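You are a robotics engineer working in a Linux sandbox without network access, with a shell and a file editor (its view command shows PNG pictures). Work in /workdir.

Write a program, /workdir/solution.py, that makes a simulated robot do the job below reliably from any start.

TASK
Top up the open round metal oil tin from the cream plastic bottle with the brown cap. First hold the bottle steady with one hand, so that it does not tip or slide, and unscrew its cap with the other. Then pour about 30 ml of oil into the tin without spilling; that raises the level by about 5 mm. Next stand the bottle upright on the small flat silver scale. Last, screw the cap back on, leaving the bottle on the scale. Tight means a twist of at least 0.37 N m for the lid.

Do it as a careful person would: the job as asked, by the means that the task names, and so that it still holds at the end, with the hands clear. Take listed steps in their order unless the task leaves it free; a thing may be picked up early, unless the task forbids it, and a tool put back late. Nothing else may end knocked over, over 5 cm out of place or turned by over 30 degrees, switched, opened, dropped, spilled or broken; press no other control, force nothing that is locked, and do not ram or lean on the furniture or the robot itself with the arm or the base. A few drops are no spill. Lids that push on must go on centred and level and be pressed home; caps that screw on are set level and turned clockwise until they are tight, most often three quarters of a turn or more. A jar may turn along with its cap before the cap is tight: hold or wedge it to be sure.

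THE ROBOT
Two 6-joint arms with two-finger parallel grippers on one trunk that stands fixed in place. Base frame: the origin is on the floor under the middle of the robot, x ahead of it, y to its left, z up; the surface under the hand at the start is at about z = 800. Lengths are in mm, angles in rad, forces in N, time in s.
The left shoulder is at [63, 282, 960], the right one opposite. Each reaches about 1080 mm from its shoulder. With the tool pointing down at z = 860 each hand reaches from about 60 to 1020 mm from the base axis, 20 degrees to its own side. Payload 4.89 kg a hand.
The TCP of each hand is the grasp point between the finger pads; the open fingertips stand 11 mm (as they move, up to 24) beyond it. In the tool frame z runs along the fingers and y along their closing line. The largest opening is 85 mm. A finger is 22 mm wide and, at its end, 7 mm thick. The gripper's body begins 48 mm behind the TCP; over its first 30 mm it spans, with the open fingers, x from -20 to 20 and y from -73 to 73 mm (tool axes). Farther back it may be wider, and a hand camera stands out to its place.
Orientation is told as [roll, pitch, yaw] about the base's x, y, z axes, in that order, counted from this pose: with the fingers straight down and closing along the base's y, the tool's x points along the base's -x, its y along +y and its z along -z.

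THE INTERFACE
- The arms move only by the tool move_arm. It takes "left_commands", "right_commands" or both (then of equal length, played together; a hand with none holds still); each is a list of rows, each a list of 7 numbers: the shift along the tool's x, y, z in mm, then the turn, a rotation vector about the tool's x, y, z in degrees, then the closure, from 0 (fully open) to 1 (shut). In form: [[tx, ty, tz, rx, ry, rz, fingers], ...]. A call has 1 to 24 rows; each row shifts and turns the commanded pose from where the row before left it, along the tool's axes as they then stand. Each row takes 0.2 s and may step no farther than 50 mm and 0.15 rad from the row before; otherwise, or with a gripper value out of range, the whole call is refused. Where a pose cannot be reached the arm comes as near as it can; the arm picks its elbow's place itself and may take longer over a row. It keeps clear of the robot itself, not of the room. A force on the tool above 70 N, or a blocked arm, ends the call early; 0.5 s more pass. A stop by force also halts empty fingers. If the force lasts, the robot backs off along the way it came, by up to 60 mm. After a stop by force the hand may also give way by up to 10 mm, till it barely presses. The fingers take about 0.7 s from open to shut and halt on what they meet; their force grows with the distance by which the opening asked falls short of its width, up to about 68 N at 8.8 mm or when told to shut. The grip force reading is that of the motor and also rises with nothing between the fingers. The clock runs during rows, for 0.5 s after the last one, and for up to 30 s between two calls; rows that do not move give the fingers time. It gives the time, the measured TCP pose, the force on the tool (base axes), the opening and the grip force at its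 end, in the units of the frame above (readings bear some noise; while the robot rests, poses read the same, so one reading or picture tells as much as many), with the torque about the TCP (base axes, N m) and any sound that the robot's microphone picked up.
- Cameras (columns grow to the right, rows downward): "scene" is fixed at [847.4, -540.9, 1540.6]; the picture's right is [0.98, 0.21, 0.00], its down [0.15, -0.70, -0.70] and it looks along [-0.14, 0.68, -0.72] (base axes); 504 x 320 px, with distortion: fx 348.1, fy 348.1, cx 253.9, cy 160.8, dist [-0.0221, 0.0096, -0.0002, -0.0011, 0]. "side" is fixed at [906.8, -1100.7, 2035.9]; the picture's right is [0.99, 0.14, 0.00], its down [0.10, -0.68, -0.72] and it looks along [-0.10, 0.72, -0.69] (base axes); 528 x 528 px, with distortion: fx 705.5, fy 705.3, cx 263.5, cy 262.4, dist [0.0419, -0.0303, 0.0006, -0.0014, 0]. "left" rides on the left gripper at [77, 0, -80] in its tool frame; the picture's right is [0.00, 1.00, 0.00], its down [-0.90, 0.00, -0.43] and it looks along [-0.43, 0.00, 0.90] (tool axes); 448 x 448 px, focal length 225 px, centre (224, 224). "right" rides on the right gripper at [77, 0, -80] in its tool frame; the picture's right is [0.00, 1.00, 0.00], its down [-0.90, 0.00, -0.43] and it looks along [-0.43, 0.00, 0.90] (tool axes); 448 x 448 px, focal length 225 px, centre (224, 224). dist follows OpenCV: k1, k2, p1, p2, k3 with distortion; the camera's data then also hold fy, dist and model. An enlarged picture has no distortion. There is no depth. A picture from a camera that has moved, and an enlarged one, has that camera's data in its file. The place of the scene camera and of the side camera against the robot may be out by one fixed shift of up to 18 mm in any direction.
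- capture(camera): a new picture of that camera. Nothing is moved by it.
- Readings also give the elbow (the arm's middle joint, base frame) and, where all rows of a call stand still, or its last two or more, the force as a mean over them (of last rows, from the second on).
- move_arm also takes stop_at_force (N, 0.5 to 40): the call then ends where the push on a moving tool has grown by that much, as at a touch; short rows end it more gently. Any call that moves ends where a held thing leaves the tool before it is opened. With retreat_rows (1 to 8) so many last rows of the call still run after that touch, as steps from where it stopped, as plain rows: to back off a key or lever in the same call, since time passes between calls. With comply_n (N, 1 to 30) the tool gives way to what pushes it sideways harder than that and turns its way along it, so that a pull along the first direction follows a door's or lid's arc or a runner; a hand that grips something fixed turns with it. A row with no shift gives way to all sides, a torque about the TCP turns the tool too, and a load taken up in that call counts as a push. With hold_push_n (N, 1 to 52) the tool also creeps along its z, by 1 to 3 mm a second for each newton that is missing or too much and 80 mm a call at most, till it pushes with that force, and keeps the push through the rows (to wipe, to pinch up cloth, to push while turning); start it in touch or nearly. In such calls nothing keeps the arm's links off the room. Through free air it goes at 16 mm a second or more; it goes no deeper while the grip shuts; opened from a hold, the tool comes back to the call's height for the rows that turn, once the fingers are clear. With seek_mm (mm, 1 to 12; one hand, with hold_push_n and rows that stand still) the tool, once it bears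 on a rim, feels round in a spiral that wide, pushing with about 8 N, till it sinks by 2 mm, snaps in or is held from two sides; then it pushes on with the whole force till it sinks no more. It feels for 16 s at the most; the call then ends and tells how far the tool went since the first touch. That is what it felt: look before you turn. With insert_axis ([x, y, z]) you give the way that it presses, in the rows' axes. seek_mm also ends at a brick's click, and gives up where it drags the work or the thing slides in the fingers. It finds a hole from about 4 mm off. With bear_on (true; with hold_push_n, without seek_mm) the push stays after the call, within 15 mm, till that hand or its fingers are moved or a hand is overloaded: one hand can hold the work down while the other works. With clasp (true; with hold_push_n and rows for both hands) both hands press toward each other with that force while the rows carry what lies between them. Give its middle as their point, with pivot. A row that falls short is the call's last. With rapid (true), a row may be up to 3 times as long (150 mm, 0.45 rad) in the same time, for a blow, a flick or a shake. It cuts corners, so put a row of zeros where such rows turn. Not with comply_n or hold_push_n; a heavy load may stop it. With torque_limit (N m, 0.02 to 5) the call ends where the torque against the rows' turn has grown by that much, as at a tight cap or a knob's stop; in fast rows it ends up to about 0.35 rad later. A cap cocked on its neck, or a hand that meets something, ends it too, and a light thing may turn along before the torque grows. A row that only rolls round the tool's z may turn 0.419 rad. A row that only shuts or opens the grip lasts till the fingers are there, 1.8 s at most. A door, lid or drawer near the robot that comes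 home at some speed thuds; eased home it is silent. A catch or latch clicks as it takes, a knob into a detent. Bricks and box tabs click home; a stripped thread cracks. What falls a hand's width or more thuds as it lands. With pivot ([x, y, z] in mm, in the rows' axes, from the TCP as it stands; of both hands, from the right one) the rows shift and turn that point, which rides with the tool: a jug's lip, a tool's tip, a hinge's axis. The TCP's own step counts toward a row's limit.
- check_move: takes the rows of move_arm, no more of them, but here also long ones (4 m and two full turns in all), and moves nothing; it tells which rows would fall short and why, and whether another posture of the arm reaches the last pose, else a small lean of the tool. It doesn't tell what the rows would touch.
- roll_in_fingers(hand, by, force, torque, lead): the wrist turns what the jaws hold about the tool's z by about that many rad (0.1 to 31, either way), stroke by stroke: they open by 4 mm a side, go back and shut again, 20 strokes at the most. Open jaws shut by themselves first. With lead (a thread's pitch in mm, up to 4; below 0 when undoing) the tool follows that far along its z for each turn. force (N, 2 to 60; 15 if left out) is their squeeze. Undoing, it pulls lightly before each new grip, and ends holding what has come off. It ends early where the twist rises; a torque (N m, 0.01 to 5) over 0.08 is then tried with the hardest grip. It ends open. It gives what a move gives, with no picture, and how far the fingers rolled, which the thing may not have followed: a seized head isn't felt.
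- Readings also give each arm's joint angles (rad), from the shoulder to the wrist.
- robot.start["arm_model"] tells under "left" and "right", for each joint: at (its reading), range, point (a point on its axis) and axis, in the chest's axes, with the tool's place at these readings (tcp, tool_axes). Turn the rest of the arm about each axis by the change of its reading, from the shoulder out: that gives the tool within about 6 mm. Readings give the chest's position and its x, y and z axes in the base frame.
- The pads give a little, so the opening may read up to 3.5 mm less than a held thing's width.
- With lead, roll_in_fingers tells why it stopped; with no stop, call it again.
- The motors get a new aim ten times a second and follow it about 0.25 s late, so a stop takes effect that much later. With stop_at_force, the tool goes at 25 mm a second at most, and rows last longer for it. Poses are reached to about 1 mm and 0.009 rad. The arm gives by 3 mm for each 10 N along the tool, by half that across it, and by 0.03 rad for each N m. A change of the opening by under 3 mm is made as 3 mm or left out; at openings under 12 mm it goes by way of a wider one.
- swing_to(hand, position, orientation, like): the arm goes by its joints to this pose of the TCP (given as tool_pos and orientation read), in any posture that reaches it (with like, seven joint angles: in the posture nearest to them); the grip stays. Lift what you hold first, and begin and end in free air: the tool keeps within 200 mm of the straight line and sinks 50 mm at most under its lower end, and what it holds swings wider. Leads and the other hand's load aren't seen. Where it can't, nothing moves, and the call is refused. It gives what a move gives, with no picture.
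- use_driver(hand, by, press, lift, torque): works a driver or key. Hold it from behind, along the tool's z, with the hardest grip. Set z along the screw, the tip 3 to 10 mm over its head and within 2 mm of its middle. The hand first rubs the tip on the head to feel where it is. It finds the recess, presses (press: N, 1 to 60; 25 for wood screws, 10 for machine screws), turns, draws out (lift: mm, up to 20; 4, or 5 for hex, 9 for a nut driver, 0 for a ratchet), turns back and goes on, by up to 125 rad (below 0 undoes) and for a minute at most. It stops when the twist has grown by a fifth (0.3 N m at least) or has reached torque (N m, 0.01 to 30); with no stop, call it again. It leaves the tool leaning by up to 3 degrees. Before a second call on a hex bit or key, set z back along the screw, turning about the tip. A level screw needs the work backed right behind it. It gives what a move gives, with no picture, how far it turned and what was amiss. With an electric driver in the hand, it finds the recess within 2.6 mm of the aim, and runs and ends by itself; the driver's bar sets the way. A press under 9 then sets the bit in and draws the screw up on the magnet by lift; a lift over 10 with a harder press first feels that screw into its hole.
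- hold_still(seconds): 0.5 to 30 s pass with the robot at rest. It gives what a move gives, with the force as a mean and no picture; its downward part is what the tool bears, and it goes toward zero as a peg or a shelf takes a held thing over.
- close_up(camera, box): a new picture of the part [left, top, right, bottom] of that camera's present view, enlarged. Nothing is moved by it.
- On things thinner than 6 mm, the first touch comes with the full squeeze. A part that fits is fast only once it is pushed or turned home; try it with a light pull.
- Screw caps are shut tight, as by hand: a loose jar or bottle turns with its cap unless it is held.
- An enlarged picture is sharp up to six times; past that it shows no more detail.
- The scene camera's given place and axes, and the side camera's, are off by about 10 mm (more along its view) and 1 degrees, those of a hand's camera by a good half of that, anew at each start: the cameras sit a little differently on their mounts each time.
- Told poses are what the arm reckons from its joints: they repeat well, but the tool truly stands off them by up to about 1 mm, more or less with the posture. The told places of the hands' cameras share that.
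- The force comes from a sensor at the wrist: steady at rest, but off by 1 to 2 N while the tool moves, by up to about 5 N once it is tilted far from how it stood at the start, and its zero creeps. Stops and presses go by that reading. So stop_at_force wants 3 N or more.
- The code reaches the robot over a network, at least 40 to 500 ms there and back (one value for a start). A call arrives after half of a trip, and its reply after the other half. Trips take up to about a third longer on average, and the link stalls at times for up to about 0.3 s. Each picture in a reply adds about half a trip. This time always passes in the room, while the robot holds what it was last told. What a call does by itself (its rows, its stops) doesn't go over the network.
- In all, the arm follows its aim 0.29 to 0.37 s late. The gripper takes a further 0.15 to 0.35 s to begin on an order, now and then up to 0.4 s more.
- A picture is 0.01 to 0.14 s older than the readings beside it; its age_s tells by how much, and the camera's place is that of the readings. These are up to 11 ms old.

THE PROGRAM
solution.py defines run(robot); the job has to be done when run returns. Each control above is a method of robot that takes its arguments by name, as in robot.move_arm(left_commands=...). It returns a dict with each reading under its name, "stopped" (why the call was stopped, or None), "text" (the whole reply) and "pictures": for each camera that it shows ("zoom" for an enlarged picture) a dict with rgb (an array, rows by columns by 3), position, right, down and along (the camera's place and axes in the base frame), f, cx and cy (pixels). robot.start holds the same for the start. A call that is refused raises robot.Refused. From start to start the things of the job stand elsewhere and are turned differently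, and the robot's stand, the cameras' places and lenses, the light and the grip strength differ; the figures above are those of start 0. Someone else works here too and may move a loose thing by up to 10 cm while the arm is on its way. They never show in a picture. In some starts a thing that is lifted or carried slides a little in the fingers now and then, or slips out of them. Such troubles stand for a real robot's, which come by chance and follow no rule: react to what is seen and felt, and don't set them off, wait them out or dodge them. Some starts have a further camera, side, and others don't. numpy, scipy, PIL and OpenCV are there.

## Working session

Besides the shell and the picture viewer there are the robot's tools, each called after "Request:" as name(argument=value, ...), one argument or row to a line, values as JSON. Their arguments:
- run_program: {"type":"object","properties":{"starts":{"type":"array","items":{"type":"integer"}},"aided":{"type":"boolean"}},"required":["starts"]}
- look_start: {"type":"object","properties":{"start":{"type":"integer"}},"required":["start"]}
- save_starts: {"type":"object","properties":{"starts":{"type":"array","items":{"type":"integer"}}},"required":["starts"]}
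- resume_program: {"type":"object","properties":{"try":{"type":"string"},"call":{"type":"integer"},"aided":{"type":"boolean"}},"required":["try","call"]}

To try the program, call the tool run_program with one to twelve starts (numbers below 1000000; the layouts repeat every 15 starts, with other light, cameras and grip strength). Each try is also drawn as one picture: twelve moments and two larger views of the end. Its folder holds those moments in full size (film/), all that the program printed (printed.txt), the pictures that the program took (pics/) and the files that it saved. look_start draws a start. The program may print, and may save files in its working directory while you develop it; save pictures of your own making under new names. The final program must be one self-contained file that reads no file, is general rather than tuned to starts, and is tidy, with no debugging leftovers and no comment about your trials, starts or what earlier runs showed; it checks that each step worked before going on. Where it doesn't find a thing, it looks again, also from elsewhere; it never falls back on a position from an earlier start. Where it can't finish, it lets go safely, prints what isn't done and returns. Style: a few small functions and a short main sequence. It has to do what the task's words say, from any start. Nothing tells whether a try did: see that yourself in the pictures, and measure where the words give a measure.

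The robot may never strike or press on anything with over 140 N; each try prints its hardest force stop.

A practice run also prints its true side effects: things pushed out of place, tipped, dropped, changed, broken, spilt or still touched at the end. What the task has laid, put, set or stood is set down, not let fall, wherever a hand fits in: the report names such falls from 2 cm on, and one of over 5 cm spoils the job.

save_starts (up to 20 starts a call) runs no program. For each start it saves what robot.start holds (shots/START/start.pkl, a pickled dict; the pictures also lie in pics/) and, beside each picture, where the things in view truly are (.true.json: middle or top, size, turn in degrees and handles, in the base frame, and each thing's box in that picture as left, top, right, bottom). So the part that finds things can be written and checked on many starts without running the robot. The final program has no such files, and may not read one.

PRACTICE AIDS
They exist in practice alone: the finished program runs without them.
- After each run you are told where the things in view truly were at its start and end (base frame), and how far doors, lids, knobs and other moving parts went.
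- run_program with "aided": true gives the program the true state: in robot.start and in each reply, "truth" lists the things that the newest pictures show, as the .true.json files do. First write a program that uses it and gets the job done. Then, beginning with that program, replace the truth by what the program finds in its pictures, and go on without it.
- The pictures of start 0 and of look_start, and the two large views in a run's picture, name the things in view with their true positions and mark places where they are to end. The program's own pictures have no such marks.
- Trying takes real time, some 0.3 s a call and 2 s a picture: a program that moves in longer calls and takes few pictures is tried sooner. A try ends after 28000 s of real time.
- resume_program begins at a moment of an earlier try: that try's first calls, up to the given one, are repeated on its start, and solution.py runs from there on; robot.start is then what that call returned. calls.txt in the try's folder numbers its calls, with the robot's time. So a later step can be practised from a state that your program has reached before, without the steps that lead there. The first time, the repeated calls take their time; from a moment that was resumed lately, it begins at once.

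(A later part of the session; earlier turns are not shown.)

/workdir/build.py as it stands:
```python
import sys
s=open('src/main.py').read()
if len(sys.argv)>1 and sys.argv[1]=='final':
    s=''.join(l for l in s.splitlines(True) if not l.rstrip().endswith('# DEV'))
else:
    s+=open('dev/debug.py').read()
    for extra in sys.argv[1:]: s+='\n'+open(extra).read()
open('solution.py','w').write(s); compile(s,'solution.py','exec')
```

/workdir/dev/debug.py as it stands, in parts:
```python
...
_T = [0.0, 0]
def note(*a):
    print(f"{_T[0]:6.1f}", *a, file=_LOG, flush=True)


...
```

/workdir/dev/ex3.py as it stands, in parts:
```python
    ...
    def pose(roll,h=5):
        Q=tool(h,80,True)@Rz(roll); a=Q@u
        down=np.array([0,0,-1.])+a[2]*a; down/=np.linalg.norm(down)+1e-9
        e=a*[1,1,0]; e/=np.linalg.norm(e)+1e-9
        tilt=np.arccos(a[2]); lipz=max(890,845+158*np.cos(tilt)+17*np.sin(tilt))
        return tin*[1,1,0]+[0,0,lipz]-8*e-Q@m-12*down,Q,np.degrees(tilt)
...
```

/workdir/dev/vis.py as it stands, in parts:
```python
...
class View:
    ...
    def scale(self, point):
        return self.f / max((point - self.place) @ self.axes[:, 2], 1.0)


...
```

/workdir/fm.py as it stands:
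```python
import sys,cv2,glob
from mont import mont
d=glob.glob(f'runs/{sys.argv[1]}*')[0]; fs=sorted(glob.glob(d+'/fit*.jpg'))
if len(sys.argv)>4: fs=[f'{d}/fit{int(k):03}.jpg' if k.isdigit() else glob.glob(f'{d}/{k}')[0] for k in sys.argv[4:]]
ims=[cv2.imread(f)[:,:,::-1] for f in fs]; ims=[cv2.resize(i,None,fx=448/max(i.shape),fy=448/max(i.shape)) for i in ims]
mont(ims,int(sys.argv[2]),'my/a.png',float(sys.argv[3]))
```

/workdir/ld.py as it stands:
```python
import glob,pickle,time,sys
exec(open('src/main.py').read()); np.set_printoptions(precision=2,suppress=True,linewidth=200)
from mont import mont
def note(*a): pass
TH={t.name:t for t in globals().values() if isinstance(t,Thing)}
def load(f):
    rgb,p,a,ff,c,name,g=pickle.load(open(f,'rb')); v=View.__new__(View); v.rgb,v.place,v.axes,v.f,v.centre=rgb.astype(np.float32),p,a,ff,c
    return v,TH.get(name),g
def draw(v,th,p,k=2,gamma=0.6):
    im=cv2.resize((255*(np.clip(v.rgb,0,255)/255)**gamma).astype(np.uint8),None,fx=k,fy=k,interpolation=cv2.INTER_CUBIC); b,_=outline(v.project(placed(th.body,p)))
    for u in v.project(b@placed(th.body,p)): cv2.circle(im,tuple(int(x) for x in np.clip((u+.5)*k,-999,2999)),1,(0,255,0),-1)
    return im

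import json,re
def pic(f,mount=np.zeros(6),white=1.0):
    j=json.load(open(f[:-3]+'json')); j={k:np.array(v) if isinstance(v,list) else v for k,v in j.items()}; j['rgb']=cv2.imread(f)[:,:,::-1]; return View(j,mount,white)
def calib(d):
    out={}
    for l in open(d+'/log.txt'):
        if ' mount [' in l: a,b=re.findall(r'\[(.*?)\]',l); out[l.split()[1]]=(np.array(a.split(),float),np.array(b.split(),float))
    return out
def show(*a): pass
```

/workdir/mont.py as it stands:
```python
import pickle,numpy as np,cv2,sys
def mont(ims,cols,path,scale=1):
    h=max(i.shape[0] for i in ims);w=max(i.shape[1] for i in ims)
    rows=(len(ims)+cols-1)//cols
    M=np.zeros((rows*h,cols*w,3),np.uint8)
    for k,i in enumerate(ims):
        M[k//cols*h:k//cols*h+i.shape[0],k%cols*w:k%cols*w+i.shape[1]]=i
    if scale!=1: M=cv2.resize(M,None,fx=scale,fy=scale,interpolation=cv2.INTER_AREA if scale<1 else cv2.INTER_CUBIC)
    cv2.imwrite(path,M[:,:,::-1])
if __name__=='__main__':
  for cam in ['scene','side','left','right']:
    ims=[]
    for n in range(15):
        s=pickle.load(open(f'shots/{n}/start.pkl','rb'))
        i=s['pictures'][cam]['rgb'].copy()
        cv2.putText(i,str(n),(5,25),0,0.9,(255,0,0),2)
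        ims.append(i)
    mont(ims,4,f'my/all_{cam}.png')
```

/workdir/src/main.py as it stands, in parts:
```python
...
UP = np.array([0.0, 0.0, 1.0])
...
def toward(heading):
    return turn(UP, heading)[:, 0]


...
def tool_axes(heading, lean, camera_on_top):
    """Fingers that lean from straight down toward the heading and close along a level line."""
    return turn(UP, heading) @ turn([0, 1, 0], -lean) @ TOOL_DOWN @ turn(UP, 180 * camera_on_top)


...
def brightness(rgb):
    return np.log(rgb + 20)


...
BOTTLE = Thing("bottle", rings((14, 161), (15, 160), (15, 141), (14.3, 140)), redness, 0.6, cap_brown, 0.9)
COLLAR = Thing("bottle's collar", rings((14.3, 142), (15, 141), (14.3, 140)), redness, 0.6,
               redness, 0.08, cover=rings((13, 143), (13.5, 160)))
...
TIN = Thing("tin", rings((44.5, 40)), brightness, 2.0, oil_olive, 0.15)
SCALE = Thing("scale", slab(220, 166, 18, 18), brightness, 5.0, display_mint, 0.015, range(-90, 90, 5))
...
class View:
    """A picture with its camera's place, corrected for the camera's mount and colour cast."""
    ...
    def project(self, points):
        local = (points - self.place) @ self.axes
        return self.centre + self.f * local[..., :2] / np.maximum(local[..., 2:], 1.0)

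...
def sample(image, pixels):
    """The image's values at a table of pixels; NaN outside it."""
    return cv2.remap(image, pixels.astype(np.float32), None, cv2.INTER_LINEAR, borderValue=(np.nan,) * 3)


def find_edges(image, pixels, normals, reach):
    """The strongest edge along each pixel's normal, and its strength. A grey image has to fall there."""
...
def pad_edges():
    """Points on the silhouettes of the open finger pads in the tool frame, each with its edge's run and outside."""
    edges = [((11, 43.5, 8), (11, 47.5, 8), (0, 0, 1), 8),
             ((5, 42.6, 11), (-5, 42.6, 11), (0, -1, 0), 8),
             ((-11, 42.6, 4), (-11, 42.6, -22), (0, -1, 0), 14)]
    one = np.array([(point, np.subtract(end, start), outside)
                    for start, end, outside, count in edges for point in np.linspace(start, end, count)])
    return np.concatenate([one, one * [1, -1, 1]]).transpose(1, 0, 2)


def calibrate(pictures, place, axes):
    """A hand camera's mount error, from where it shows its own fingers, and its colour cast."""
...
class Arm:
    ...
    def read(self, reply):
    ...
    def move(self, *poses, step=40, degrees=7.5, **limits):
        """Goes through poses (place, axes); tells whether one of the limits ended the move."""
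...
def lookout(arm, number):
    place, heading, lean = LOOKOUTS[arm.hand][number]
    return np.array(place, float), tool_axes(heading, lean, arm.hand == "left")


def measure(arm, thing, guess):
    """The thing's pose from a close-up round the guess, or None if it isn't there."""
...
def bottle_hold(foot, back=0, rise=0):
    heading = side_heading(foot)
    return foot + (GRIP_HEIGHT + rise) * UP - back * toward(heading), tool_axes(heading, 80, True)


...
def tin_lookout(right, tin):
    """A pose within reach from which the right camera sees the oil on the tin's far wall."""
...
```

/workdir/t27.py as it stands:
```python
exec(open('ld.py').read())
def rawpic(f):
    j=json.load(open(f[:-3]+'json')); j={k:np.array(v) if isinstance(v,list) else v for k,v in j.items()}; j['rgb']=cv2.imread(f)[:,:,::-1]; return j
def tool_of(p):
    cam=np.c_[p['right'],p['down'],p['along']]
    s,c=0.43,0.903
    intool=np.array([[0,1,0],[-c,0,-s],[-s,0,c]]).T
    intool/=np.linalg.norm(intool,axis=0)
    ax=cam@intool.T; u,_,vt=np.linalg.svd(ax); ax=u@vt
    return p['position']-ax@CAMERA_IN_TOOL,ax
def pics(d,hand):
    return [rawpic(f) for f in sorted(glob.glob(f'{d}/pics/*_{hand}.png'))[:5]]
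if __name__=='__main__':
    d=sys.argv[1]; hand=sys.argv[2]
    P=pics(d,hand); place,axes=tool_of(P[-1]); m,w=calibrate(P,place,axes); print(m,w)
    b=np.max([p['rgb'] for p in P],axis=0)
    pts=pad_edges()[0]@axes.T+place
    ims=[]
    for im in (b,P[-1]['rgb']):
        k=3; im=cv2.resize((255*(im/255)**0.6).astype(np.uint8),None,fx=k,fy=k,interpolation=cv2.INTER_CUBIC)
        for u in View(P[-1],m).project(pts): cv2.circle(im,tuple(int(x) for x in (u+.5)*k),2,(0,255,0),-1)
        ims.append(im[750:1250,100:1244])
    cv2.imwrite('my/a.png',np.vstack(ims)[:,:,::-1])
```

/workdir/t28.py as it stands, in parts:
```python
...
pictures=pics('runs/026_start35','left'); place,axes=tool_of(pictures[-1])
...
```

```bash
cd /workdir; python fm.py 029_start49 4 0.7 4 6 7 8; cp my/a.png my/b.png; python fm.py 028_start49 4 0.7 4 5 6 7; python -c "
import cv2,numpy as np
cv2.imwrite('my/a.png',np.vstack([cv2.imread('my/b.png'),cv2.imread('my/a.png')]))"; grep mount runs/029_start49/log.txt; grep -n 'fit [4-7] ' runs/028_start49/log.txt | cut -c1-140
```

```text
  19.5 left mount [-7.46  8.94  1.95  0.02  1.71 -2.1 ] [1.   1.01 0.99]
  19.5 right mount [ 3.31  7.64  1.06  0.13 -0.09 -0.24] [0.98 1.02 1.  ]
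 461.5       . r [ 899.6 -102.9  982.6] F [ 0.5 -0.5  0.5] T [ 0.05  0.05 -0.04] w 29.2 g 74.6 stopped in row 7 (right hand): the torque grew by the amount asked; th 
22:  24.0    fit 4 left bottle [808.91 126.82 802.31] d [-3.68  0.3   2.22] 0.69
24:  25.8    fit 5 left bottle [808.35 126.19 801.1 ] d [-0.56 -0.63 -1.21] 0.82
26:  27.3    fit 6 left bottle [808.28 125.97 800.35] d [-0.07 -0.22 -0.75] 0.83
28:  28.8    fit 7 left bottle [808.31 126.06 800.11] d [ 0.03  0.09 -0.24] 0.68
```

View /workdir/my/a.png

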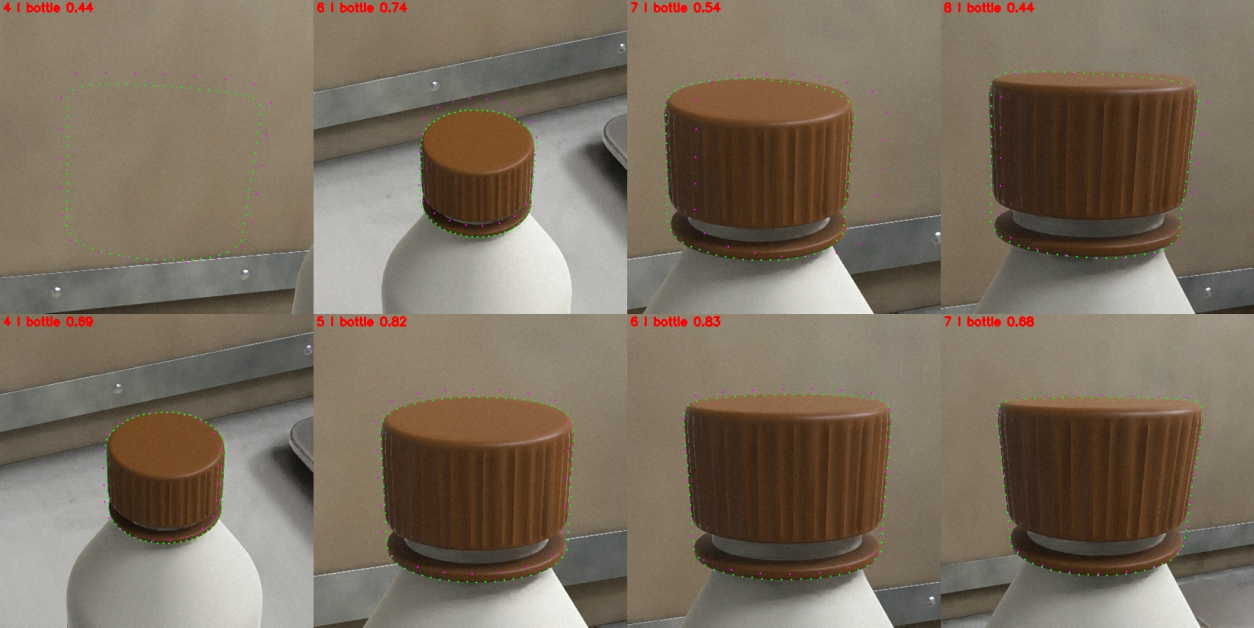

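```bash
cd /workdir; cat > t31.py <<'EOF'
exec(open('t27.py').read().split("if __name__")[0])
d='runs/029_start49'; P=pics(d,'left'); place,axes=tool_of(P[-1])
b=np.max([p['rgb'] for p in P],axis=0); pts=pad_edges()[0]@axes.T+place
rows=[]
for im in [b,P[0]['rgb'],P[-1]['rgb']]:
    k=5; im=cv2.resize((255*(im/255)**0.6).astype(np.uint8),None,fx=k,fy=k,interpolation=cv2.INTER_CUBIC)
    for m,c in (([-7.46,8.94,1.95,0.02,1.71,-2.1],(255,0,0)),([-1.38,8.01,3.93,0.5,-0.02,0.48],(0,255,0))):
        for u in View(P[-1],np.array(m)).project(pts): cv2.circle(im,tuple(int(x) for x in (u+.5)*k),2,c,-1)
    u=View(P[-1],np.array(m)).project(pts); y0=int(u[:,1].min()-12)*k; x0=int(u[:,0].min()-50)*k; x1=int(u[:,0].max()+50)*k
    rows.append(np.vstack([im[y0:y0+600,x0:x0+420],im[y0:y0+600,x1-420:x1]]))
cv2.imwrite('my/a.png',np.hstack(rows)[:,:,::-1])
EOF
python t31.py
```

```text
(no output)
```

View /workdir/my/a.png

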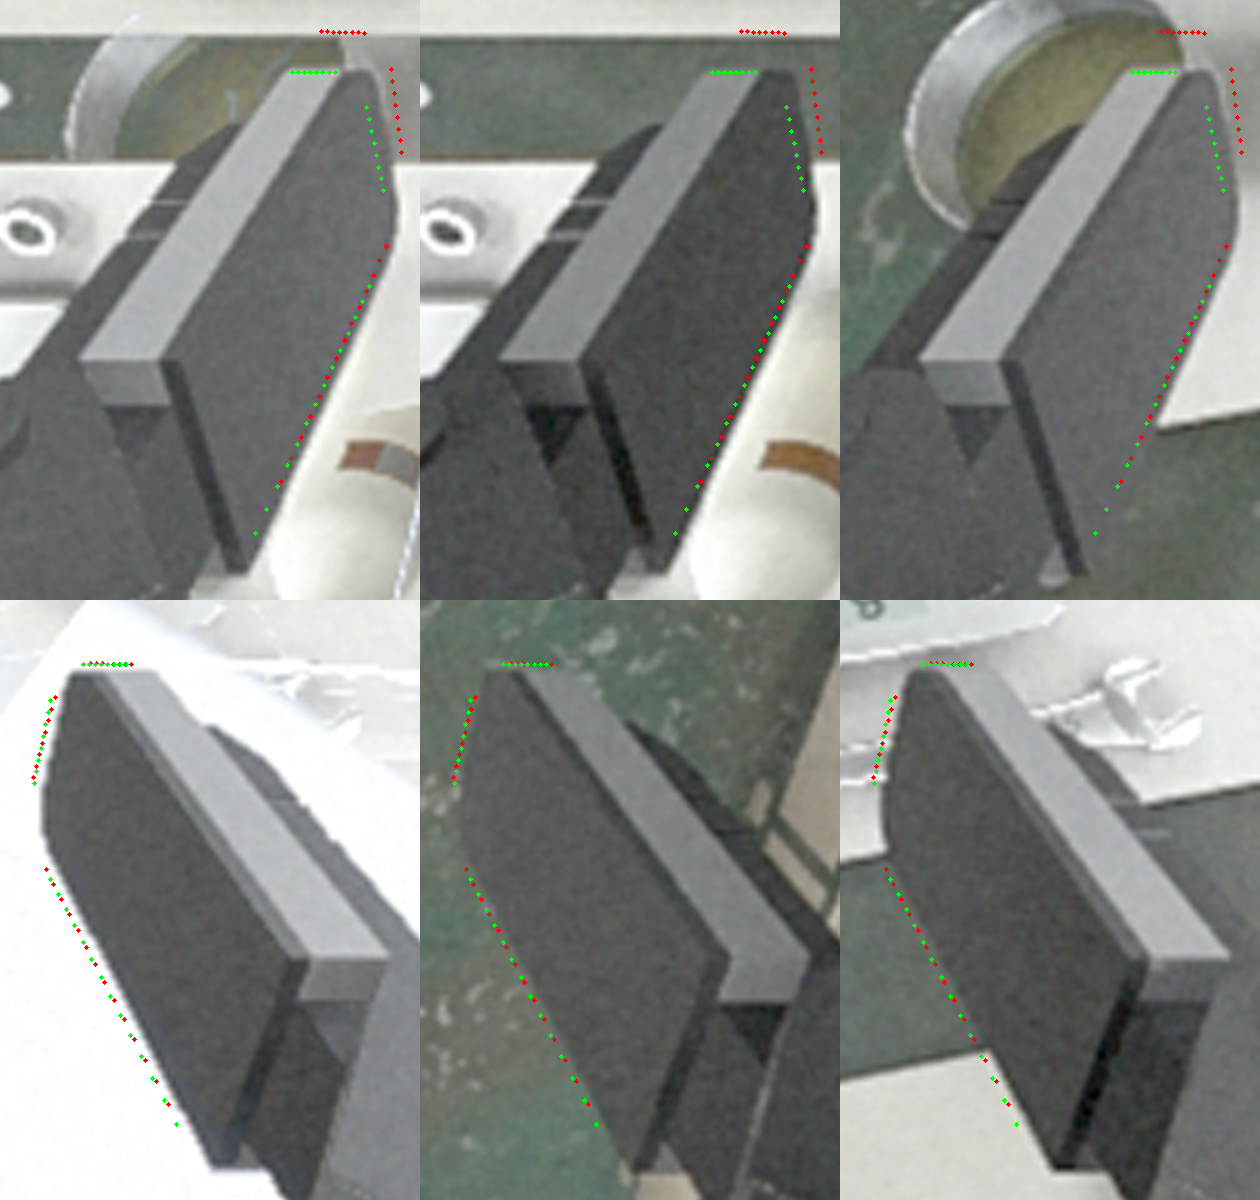

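```bash
cd /workdir; cat > t32.py <<'EOF'
exec(open('t27.py').read().split("if __name__")[0])
def pics(d,hand):
    n=5 if int(d[5:8])>=28 else 4
    return [rawpic(f) for f in sorted(glob.glob(f'{d}/pics/*_{hand}.png'))[:n]]
def image(pictures,mode):
    stack=np.array([picture["rgb"] for picture in pictures],np.float32)
    brightest = stack.max(0)
    if mode==0: return -brightness(brightest.mean(2))
    light = brightest[brightest.mean(2) > np.median(brightest)]; white=np.median(light / light.mean(1, keepdims=True), axis=0)
    L=brightness(stack/white).astype(np.float32)
    if mode==1: return -(L.mean(3)+2*np.ptp(L,axis=3)).max(0)
    if mode==2: return -np.minimum((L.mean(3)+3*np.ptp(L,axis=3)).max(0),5.3)
    if mode==3: return -np.minimum(L.mean(3).max(0)+2*np.ptp(L,axis=3).max(0),5.4)
    if mode==4: return -np.minimum(L.mean(3).max(0)+4*np.ptp(L,axis=3).mean(0),5.5)
def cal(pictures, place, axes, mode):
    dark=image(pictures,mode)
    points, runs, outsides = pad_edges() @ axes.T
    points += place
    told = View(pictures[-1], np.zeros(6))
    normals = (told.project(points + 0.01 * runs) - told.project(points))[:, ::-1] * [1, -1]
    outward = np.sign(((told.project(points + outsides) - told.project(points)) * normals).sum(1))
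    normals *= (outward / np.hypot(*normals.T))[:, None]
    shifts = np.mgrid[-20:21:1.5, -20:21:1.5, -20:21:1.5].reshape(3, -1).T
    pixels = told.project(points - (shifts @ told.axes.T)[:, None])
    score=np.clip(sample(dark, pixels - 2.5 * normals) - sample(dark, pixels + 2.5 * normals),-1,.5).mean(1)
    k=np.nanargmax(score); far=np.linalg.norm((shifts-shifts[k])*[1,1,.5],axis=1)>4.5
    margin=score[k]-np.nanmax(score[far])
    mount = np.r_[shifts[k], 0, 0, 0]
    for reach in (5, 3, 2):
        edges, _ = find_edges(dark, View(pictures[-1], mount).project(points), normals, reach)
        f=lambda m: np.r_[((View(pictures[-1], m).project(points) - edges) * normals).sum(1), m[3:] * [3, 3, 1]]
        mount = least_squares(f, mount, loss="soft_l1", f_scale=0.3).x
    return mount, np.mean(np.abs(f(mount)[:60])<0.5), margin/score[k]
from multiprocessing import Pool
MODES=[0,1,2,3,4]
def one(a):
    d,h=a; P=pics(d,h); place,axes=tool_of(P[-1]); return [cal(P,place,axes,m) for m in MODES]
if __name__=='__main__':
    jobs={}
    for d in sorted(glob.glob('runs/0*')):
        try: L=open(d+'/log.txt').read()
        except Exception: continue
        if 'left mount' in L and len(glob.glob(d+'/pics/*_left.png'))>=4 and int(d[5:8])>=10: jobs[d.split('start')[1],int(d[5:8])>=28]=d
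    jobs=[(d,h) for d in jobs.values() for h in('left','right')]
    cv2.setNumThreads(1)
    with Pool(2) as p: R=p.map(one,jobs)
    for i,m in enumerate(MODES):
        q=np.array([r[i][1] for r in R]); g=np.array([r[i][2] for r in R]); print(m,len(q),'inl',np.sort(q)[:6],q.mean().round(3),'margin',np.sort(g)[:6],g.mean().round(3))
    for j,r in zip(jobs,R):
        M=np.array([x[0][:3] for x in r])
        if np.ptp(M,axis=0).max()>2.2: print(j[0][5:],j[1][0],*[x[0][[0,1,2,5]].round(1) for x in r])
    P=pics('runs/029_start49','left'); cv2.imwrite('my/a.png',np.vstack([np.clip((-image(P,m)[230:400,20:428]-3.6)*130,0,255) for m in MODES]))
EOF
time OMP_NUM_THREADS=1 python t32.py
```

```text
0 110 inl [0.55 0.58 0.65 0.68 0.68 0.68] 0.89 margin [0.05 0.06 0.07 0.11 0.11 0.12] 0.364
1 110 inl [0.62 0.65 0.72 0.73 0.75 0.77] 0.883 margin [0.04 0.08 0.2  0.22 0.23 0.24] 0.359
2 110 inl [0.4  0.55 0.55 0.58 0.6  0.62] 0.769 margin [0.03 0.14 0.15 0.17 0.22 0.24] 0.38
3 110 inl [0.53 0.6  0.6  0.62 0.63 0.63] 0.804 margin [0.03 0.21 0.23 0.23 0.26 0.27] 0.389
4 110 inl [0.65 0.67 0.67 0.67 0.68 0.68] 0.855 margin [0.18 0.23 0.24 0.26 0.27 0.28] 0.393
017_start34 l [-0.4 -0.4 -1.3  0.3] [ 0.1 -0.5 -1.7  0.4] [-3.1 -0.8  1.1 -1.1] [-2.3 -0.6 -0.8 -0.4] [-1.5 -0.4 -1.  -0. ]
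019_start919192 r [-1.8  1.1 13.4  0.5] [-4.6  1.4 13.3 -0.2] [-1.6  1.2 13.9  0.6] [-1.5  1.2 13.8  0.6] [-1.5  1.3 13.6  0.6]
021_start43 l [ 1.3  4.5  0.4 -0.5] [ 0.3  4.7  0.4 -1. ] [ 2.1  4.9  0.7 -0.3] [-0.3  4.7  0.7 -1.1] [-1.4  4.7  0.6 -1.3]
021_start47 l [-4.2  0.6  2.4  1. ] [-4.2  0.6  2.5  0.9] [-4.8  0.6  3.3  0.5] [-6.5  0.9  2.8  0.1] [-6.1  0.9  2.7  0.3]
022_start49 l [-3.7  8.7  1.5 -0.8] [-3.4  8.4  1.4 -0.5] [-5.6  8.8  2.5 -1.6] [-4.6  7.7  4.4 -0.7] [-4.7  7.7  4.3 -0.7]
026_start29 l [-5.5 -4.4  0.9  0.5] [-2.3 -0.9 11.1  0.4] [-1.4 -0.9 11.4  0.7] [-2.  -1.3 11.8  0.8] [-1.1 -1.1 11.2  0.8]
026_start35 l [ -3.6   6.3 -11.4  -0. ] [-0.7  7.7 -3.1  0.4] [-0.9  7.7 -2.6  0.2] [-1.   7.3 -2.6  0.2] [-2.4  7.8 -3.5 -0.4]
029_start49 l [-2.5  7.8  4.5  0.3] [-4.3  7.5  4.3 -0.4] [-5.4  7.4  5.1 -0.9] [-5.   7.6  4.6 -0.7] [-5.   7.6  4.5 -0.7][ WARN:0@74.641] global loadsave.cpp:1063 imwrite_ Unsupported depth image for selected encoder is fallbacked to CV_8U.

real	1m14.831s
user	2m16.738s
sys	0m7.658s
```

View /workdir/my/a.png

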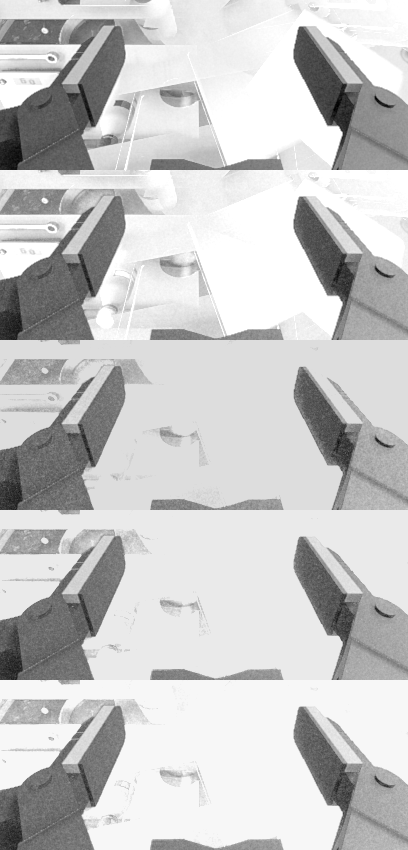

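```bash
cd /workdir; cat > t33.py <<'EOF'
exec(open('t32.py').read().split("if __name__")[0])
out=[]
ims=[]
for d in sorted(glob.glob('runs/026*')+glob.glob('runs/028*')):
  for h in ('right','left'):
    P=pics(d,h); place,axes=tool_of(P[-1]); m,q,g=cal(P,place,axes,0)
    if q<0.9: continue
    v=View(P[-1],m); dark=image(P,0); row=[]
    for s in (1,-1):
        ys,zs=np.meshgrid(np.arange(38,54,.1),np.arange(-34,14,.1))
        face=-sample(dark,v.project(np.stack([np.full_like(ys,11),s*ys,zs],-1)@axes.T+place))
        py=face[(zs[:,0]>-22)&(zs[:,0]<2)].mean(0); gy=py[4:]-py[:-4]; yy=ys[0,2:-2]
        pz=face[:,(ys[0]>45)&(ys[0]<48)].mean(1); gz=pz[4:]-pz[:-4]; zz=zs[2:-2,0]
        k=yy<46; kz=zz<-20
        row+=[yy[k][gy[k].argmax()],py[(ys[0]>45)&(ys[0]<47)].mean()-py[(ys[0]>39)&(ys[0]<41)].mean(),zz[kz][gz[kz].argmax()],pz[(zs[:,0]>-24)&(zs[:,0]<-22)].mean()-pz[(zs[:,0]>-31)&(zs[:,0]<-28)].mean()]
        if len(ims)<8: ims.append(np.clip((face[::-1]-3.6)*130,0,255).astype(np.uint8))
    print(d[5:],h[0],np.array(row)); out.append(row)
print(np.median(out,0)); cv2.imwrite('my/a.png',np.hstack(ims))
EOF
python t33.py
```

```text
Traceback (most recent call last):
  File "/workdir/t33.py", line 1, in <module>
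    exec(open('t32.py').read().split("if __name__")[0])
    ~~~~^^^^^^^^^^^^^^^^^^^^^^^^^^^^^^^^^^^^^^^^^^^^^^^
  File "<string>", line 1
    exec(open('t27.py').read().split("
                                     ^
SyntaxError: unterminated string literal (detected at line 1)
```

View /workdir/my/a.png

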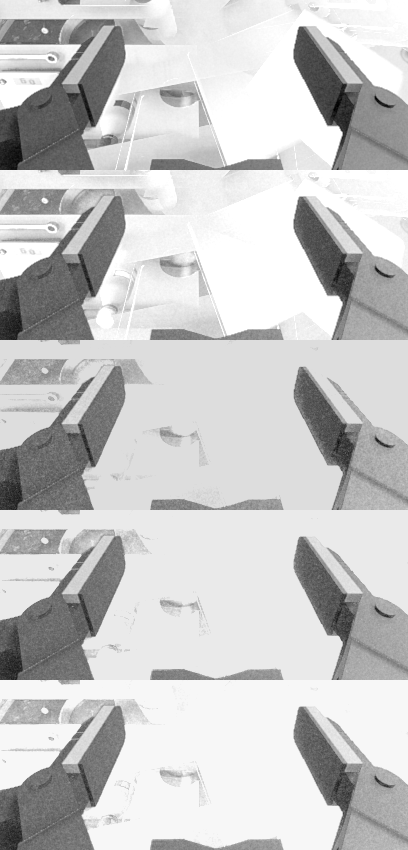

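```bash
cd /workdir; sed -i "1s/.*/exec(open('t32.py').read().rsplit('if __name__',1)[0])/" t33.py; python t33.py
```

```text
026_start24 r [ 44.     0.3  -28.5    0.63  43.8    0.65 -26.3    0.69]
026_start24 l [ 43.6    0.87 -26.     0.57  43.9    0.81 -25.9    0.78]
026_start25 r [ 43.7    0.38 -25.4    0.61  43.7    0.63 -25.5    0.71]
026_start26 r [ 43.8    0.22 -25.8    0.61  43.6    0.73 -25.9    0.67]
026_start26 l [ 43.7    0.96 -26.4    0.57  44.2    0.71 -26.3    0.69]
026_start27 r [ 43.8    0.4  -25.9    0.72  43.9    0.61 -25.9    0.75]
026_start28 r [ 44.1    0.28 -26.     0.6   44.1    0.63 -26.     0.67]
026_start28 l [ 43.8    0.87 -25.9    0.52  44.     0.8  -26.3    0.73]
026_start35 r [ 44.1    0.37 -26.     0.66  43.9    0.62 -25.8    0.69]
026_start51 r [ 43.7    0.34 -25.8    0.65  43.4    0.67 -26.1    0.73]
026_start52 r [ 44.1    0.26 -29.2    0.59  44.     0.6  -26.     0.69]
026_start53 r [ 43.9    0.3  -29.3    0.55  43.8    0.52 -26.3    0.62]
026_start54 r [ 43.5    0.2  -25.6    0.62  43.3    0.7  -25.9    0.71]
028_start101 r [ 43.8    0.3  -26.2    0.57  43.8    0.71 -26.1    0.72]
028_start35 r [ 44.1    0.34 -26.     0.66  43.9    0.63 -25.8    0.69]
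028_start48 r [ 43.8    0.24 -28.3    0.72  43.5    0.61 -25.9    0.73]
028_start48 l [ 43.8    0.98 -25.9    0.55  44.1    0.68 -26.1    0.75]
028_start49 r [ 43.8    0.34 -25.9    0.65  43.9    0.73 -25.7    0.67]
[ 43.8    0.34 -26.     0.61  43.9    0.66 -25.95   0.7 ]
```

View /workdir/my/a.png

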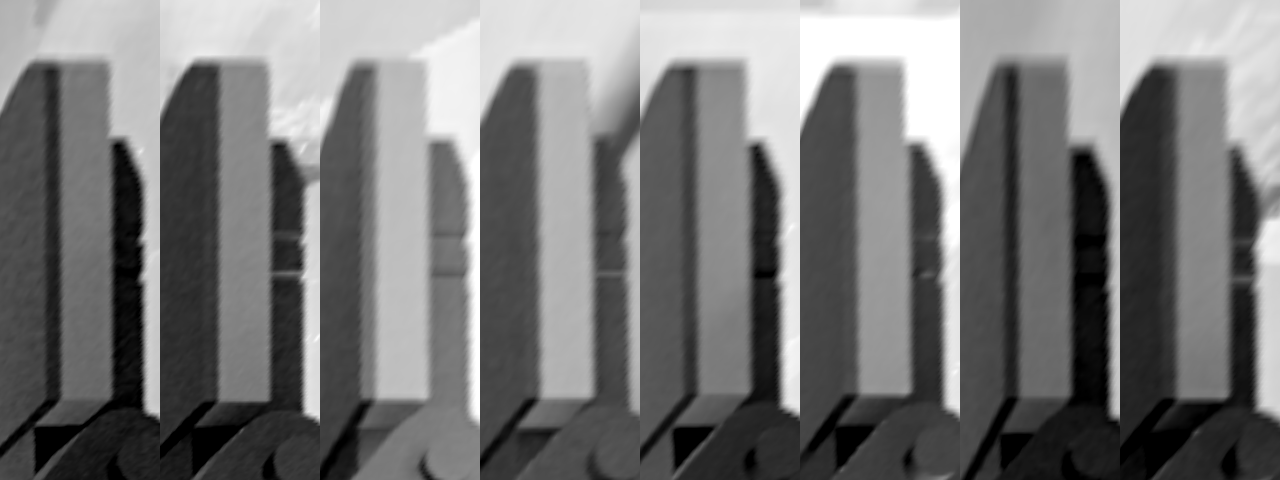

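```bash
cd /workdir; cat > t34.py <<'EOF'
exec(open('t32.py').read().rsplit('if __name__',1)[0])
BASE=[((11, 43.5, 8), (11, 47.5, 8), (0, 0, 1), 8),((5, 42.6, 11), (-5, 42.6, 11), (0, -1, 0), 8),((-11, 42.6, 4), (-11, 42.6, -22), (0, -1, 0), 14)]
IN=((11,43.85,4),(11,43.85,-22),(0,1,0),14); OUT=((11,49,-4),(11,49,-22),(0,-1,0),8); END=((11,44.5,-26),(11,48,-26),(0,0,1),8)
SETS=[BASE,BASE+[IN,END],BASE+[IN,END,OUT]]
def pad_edges():
    one = np.array([(point, np.subtract(end, start), outside) for start, end, outside, count in EDGES for point in np.linspace(start, end, count)])
    return np.concatenate([one, one * [1, -1, 1]]).transpose(1, 0, 2)
def one(a):
    global EDGES
    d,h=a; P=pics(d,h); place,axes=tool_of(P[-1]); r=[]
    for EDGES in SETS: r.append(cal(P,place,axes,0))
    return r
if __name__=='__main__':
    jobs={}
    for d in sorted(glob.glob('runs/0*')):
        try: L=open(d+'/log.txt').read()
        except Exception: continue
        if 'left mount' in L and len(glob.glob(d+'/pics/*_left.png'))>=4 and int(d[5:8])>=10: jobs[d.split('start')[1],int(d[5:8])>=28]=d
    jobs=[(d,h) for d in jobs.values() for h in('left','right')]
    cv2.setNumThreads(1)
    with Pool(2) as p: R=p.map(one,jobs)
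    for i in range(len(SETS)):
        q=np.array([r[i][1] for r in R]); g=np.array([r[i][2] for r in R]); M=np.array([r[i][0] for r in R]); print(i,len(q),'inl',np.sort(q)[:6],q.mean().round(3),'margin',np.sort(g)[:6],g.mean().round(3),'\n  mean',M.mean(0),'sd',M.std(0),'max',np.abs(M).max(0))
    for j,r in zip(jobs,R):
        M=np.array([x[0][:3] for x in r])
        if np.ptp(M,axis=0).max()>1.8 or j[0][-2:]=='49': print(j[0][5:],j[1][0],*[x[0].round(1) for x in r])
EOF
sed -i 's/np.abs(f(mount)\[:60\])/np.abs(f(mount)[:-3])/' t32.py; time OMP_NUM_THREADS=1 python t34.py
```

```text
0 110 inl [0.55 0.58 0.65 0.68 0.68 0.68] 0.89 margin [0.05 0.06 0.07 0.11 0.11 0.12] 0.364 
  mean [-0.27  0.96  0.88  0.09  0.04  0.04] sd [3.89 3.86 7.09 0.09 0.17 0.39] max [ 9.98  8.72 21.1   0.53  0.66  0.96]
1 110 inl [0.62 0.72 0.73 0.73 0.75 0.76] 0.905 margin [0.15 0.23 0.23 0.29 0.3  0.3 ] 0.388 
  mean [-0.09  1.14  0.96  0.19 -0.    0.06] sd [3.82 3.92 7.18 0.29 0.28 0.36] max [ 9.75  8.58 21.03  0.97  0.84  1.  ]
2 110 inl [0.57 0.69 0.7  0.71 0.72 0.76] 0.911 margin [0.25 0.28 0.29 0.32 0.34 0.34] 0.406 
  mean [-0.08  1.19  1.01  0.2  -0.    0.06] sd [3.83 3.91 7.16 0.29 0.28 0.36] max [ 9.72  8.5  20.97  1.02  0.85  1.03]
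022_start49 l [-3.7  8.7  1.5 -0.2 -0.1 -0.8] [-2.6  8.1  4.   0.6 -0.1  0.1] [-2.6  8.   4.1  0.5 -0.1  0.1]
022_start49 r [ 3.2  6.6  1.6  0.2 -0.1 -0.3] [ 3.5  7.1  1.4  0.4 -0.2 -0.2] [ 3.5  7.1  1.5  0.5 -0.2 -0.2]
026_start20 l [-6.3 -3.4  0.8  0.1 -0.1  0.1] [-7.1 -1.8 -1.1  0.8 -0.1 -0.6] [-7.3 -1.9 -0.9  0.7 -0.  -0.7]
026_start29 l [-5.5 -4.4  0.9 -0.  -0.5  0.5] [-1.  -1.1 11.3  0.  -0.7  0.7] [-1.  -1.1 11.3  0.  -0.6  0.7]
026_start35 l [ -3.6   6.3 -11.4  -0.   -0.   -0. ] [-0.8  8.  -3.8  0.3 -0.1  0.1] [-0.8  8.  -3.7  0.3 -0.   0.1]
029_start49 l [-2.5  7.8  4.5  0.5 -0.   0.3] [-2.6  8.   4.1  0.6 -0.   0.1] [-2.6  7.9  4.1  0.5 -0.   0.1]
029_start49 r [ 3.2  6.6  1.6  0.2 -0.1 -0.3] [ 3.5  7.1  1.4  0.4 -0.2 -0.2] [ 3.5  7.1  1.5  0.5 -0.2 -0.2]
real	0m37.923s
user	1m6.855s
sys	0m6.258s
```

```bash
cd /workdir; python - <<'EOF'
s=open('src/main.py').read()
def rep(a,b,n=1):
    global s
    assert s.count(a)==n,(a,s.count(a)); s=s.replace(a,b)
rep('''    """Points on the silhouettes of the open finger pads in the tool frame, each with its edge's run and outside."""
    edges = [((11, 43.5, 8), (11, 47.5, 8), (0, 0, 1), 8),
             ((5, 42.6, 11), (-5, 42.6, 11), (0, -1, 0), 8),
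             ((-11, 42.6, 4), (-11, 42.6, -22), (0, -1, 0), 14)]
    one = np.array([(point, np.subtract(end, start), outside)
                    for start, end, outside, count in edges for point in np.linspace(start, end, count)])
''','''    """Points on the edges of the open finger pads in the tool frame, each with its edge's run and lighter side."""
    edges = [((5, 42.6, 11), (-5, 42.6, 11), (0, -1, 0), 8),
             ((-11, 42.6, 4), (-11, 42.6, -22), (0, -1, 0), 14),
             ((11, 43.5, 8), (11, 47.5, 8), (0, 0, 1), 8),
             ((11, 44.5, -25.9), (11, 48, -25.9), (0, 0, 1), 8),
             ((11, 43.85, 4), (11, 43.85, -22), (0, 1, 0), 14),
             ((11, 49, -4), (11, 49, -22), (0, -1, 0), 8)]
    one = np.array([(point, np.subtract(end, start), lighter)
                    for start, end, lighter, count in edges for point in np.linspace(start, end, count)])
''')
rep("points, runs, outsides = pad_edges()","points, runs, lighter = pad_edges()")
rep("    outward = np.sign(((told.project(points + outsides)","    outward = np.sign(((told.project(points + lighter)")
rep("np.mgrid[-20:21:1.5, -20:21:1.5, -20:21:1.5]","np.mgrid[-18:19:1.5, -18:19:1.5, -28:29:2]")
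open('src/main.py','w').write(s)
EOF
cat > t35.py <<'EOF'
exec(open('t32.py').read().rsplit('if __name__',1)[0])
def one(a):
    d,h=a; P=pics(d,h); place,axes=tool_of(P[-1]); return calibrate(P,place,axes)[0]
if __name__=='__main__':
    jobs={}
    for d in sorted(glob.glob('runs/0*')):
        try: L=open(d+'/log.txt').read()
        except Exception: continue
        if 'left mount' in L and len(glob.glob(d+'/pics/*_left.png'))>=4 and int(d[5:8])>=10: jobs[d.split('start')[1],int(d[5:8])>=28]=d
    jobs=[(d,h) for d in jobs.values() for h in('left','right')]
    cv2.setNumThreads(1)
    with Pool(2) as p: M=np.array(p.map(one,jobs))
    print('mean',M.mean(0),'sd',M.std(0),'max',np.abs(M).max(0))
EOF
OMP_NUM_THREADS=1 python t35.py
cat > dev/x_neg.py <<'EOF'
def negs(job, arms, thing, pose, n):
    rng = np.random.default_rng(int(_T[0] * 10))
    for k in range(n):
        g = pose.copy(); g[:3] += rng.uniform(15, 110) * toward(rng.uniform(0, 360))
        if len(g) > 3: g[3] += rng.uniform(-20, 20)
        note("NEG", pose)
        measure(arms[k % len(arms)], thing, g)
def hold_bottle(job):
    job.left.move(bottle_hold(job.bottle, 130, 130)); job.bottle = measure(job.left, BOTTLE, job.bottle)
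    negs(job, (job.left,), BOTTLE, job.bottle, 5)
    job.left.move(bottle_hold(job.bottle, 85, 30))
    negs(job, (job.left,), BOTTLE, job.bottle, 4)
    negs(job, (job.left,), COLLAR, job.bottle, 6)
    job.left.move(lookout(job.left, 0))
    job.right.move(lookout(job.right, 0), tin_lookout(job.right, job.tin + 60 * UP)); job.tin = measure(job.right, TIN, job.tin)
    negs(job, (job.right, job.right, job.left), TIN, job.tin, 15)
    job.right.move((job.scale[:3] + [-60, -130, 215], tool_axes(50, 33, False))); job.scale = measure(job.right, SCALE, job.scale)
    negs(job, (job.right,), SCALE, job.scale, 15)
def unscrew_cap(job): pass
def pour_oil(job): pass
def stand_on_scale(job): pass
def screw_cap_on(job): pass
def let_go(job): pass
EOF
python build.py dev/x_neg.py
```

```text
mean [-0.08  0.97  1.15  0.08 -0.    0.06] sd [3.84 3.97 7.22 0.39 0.28 0.36] max [ 9.72  8.66 21.24  2.93  0.94  1.03]
```

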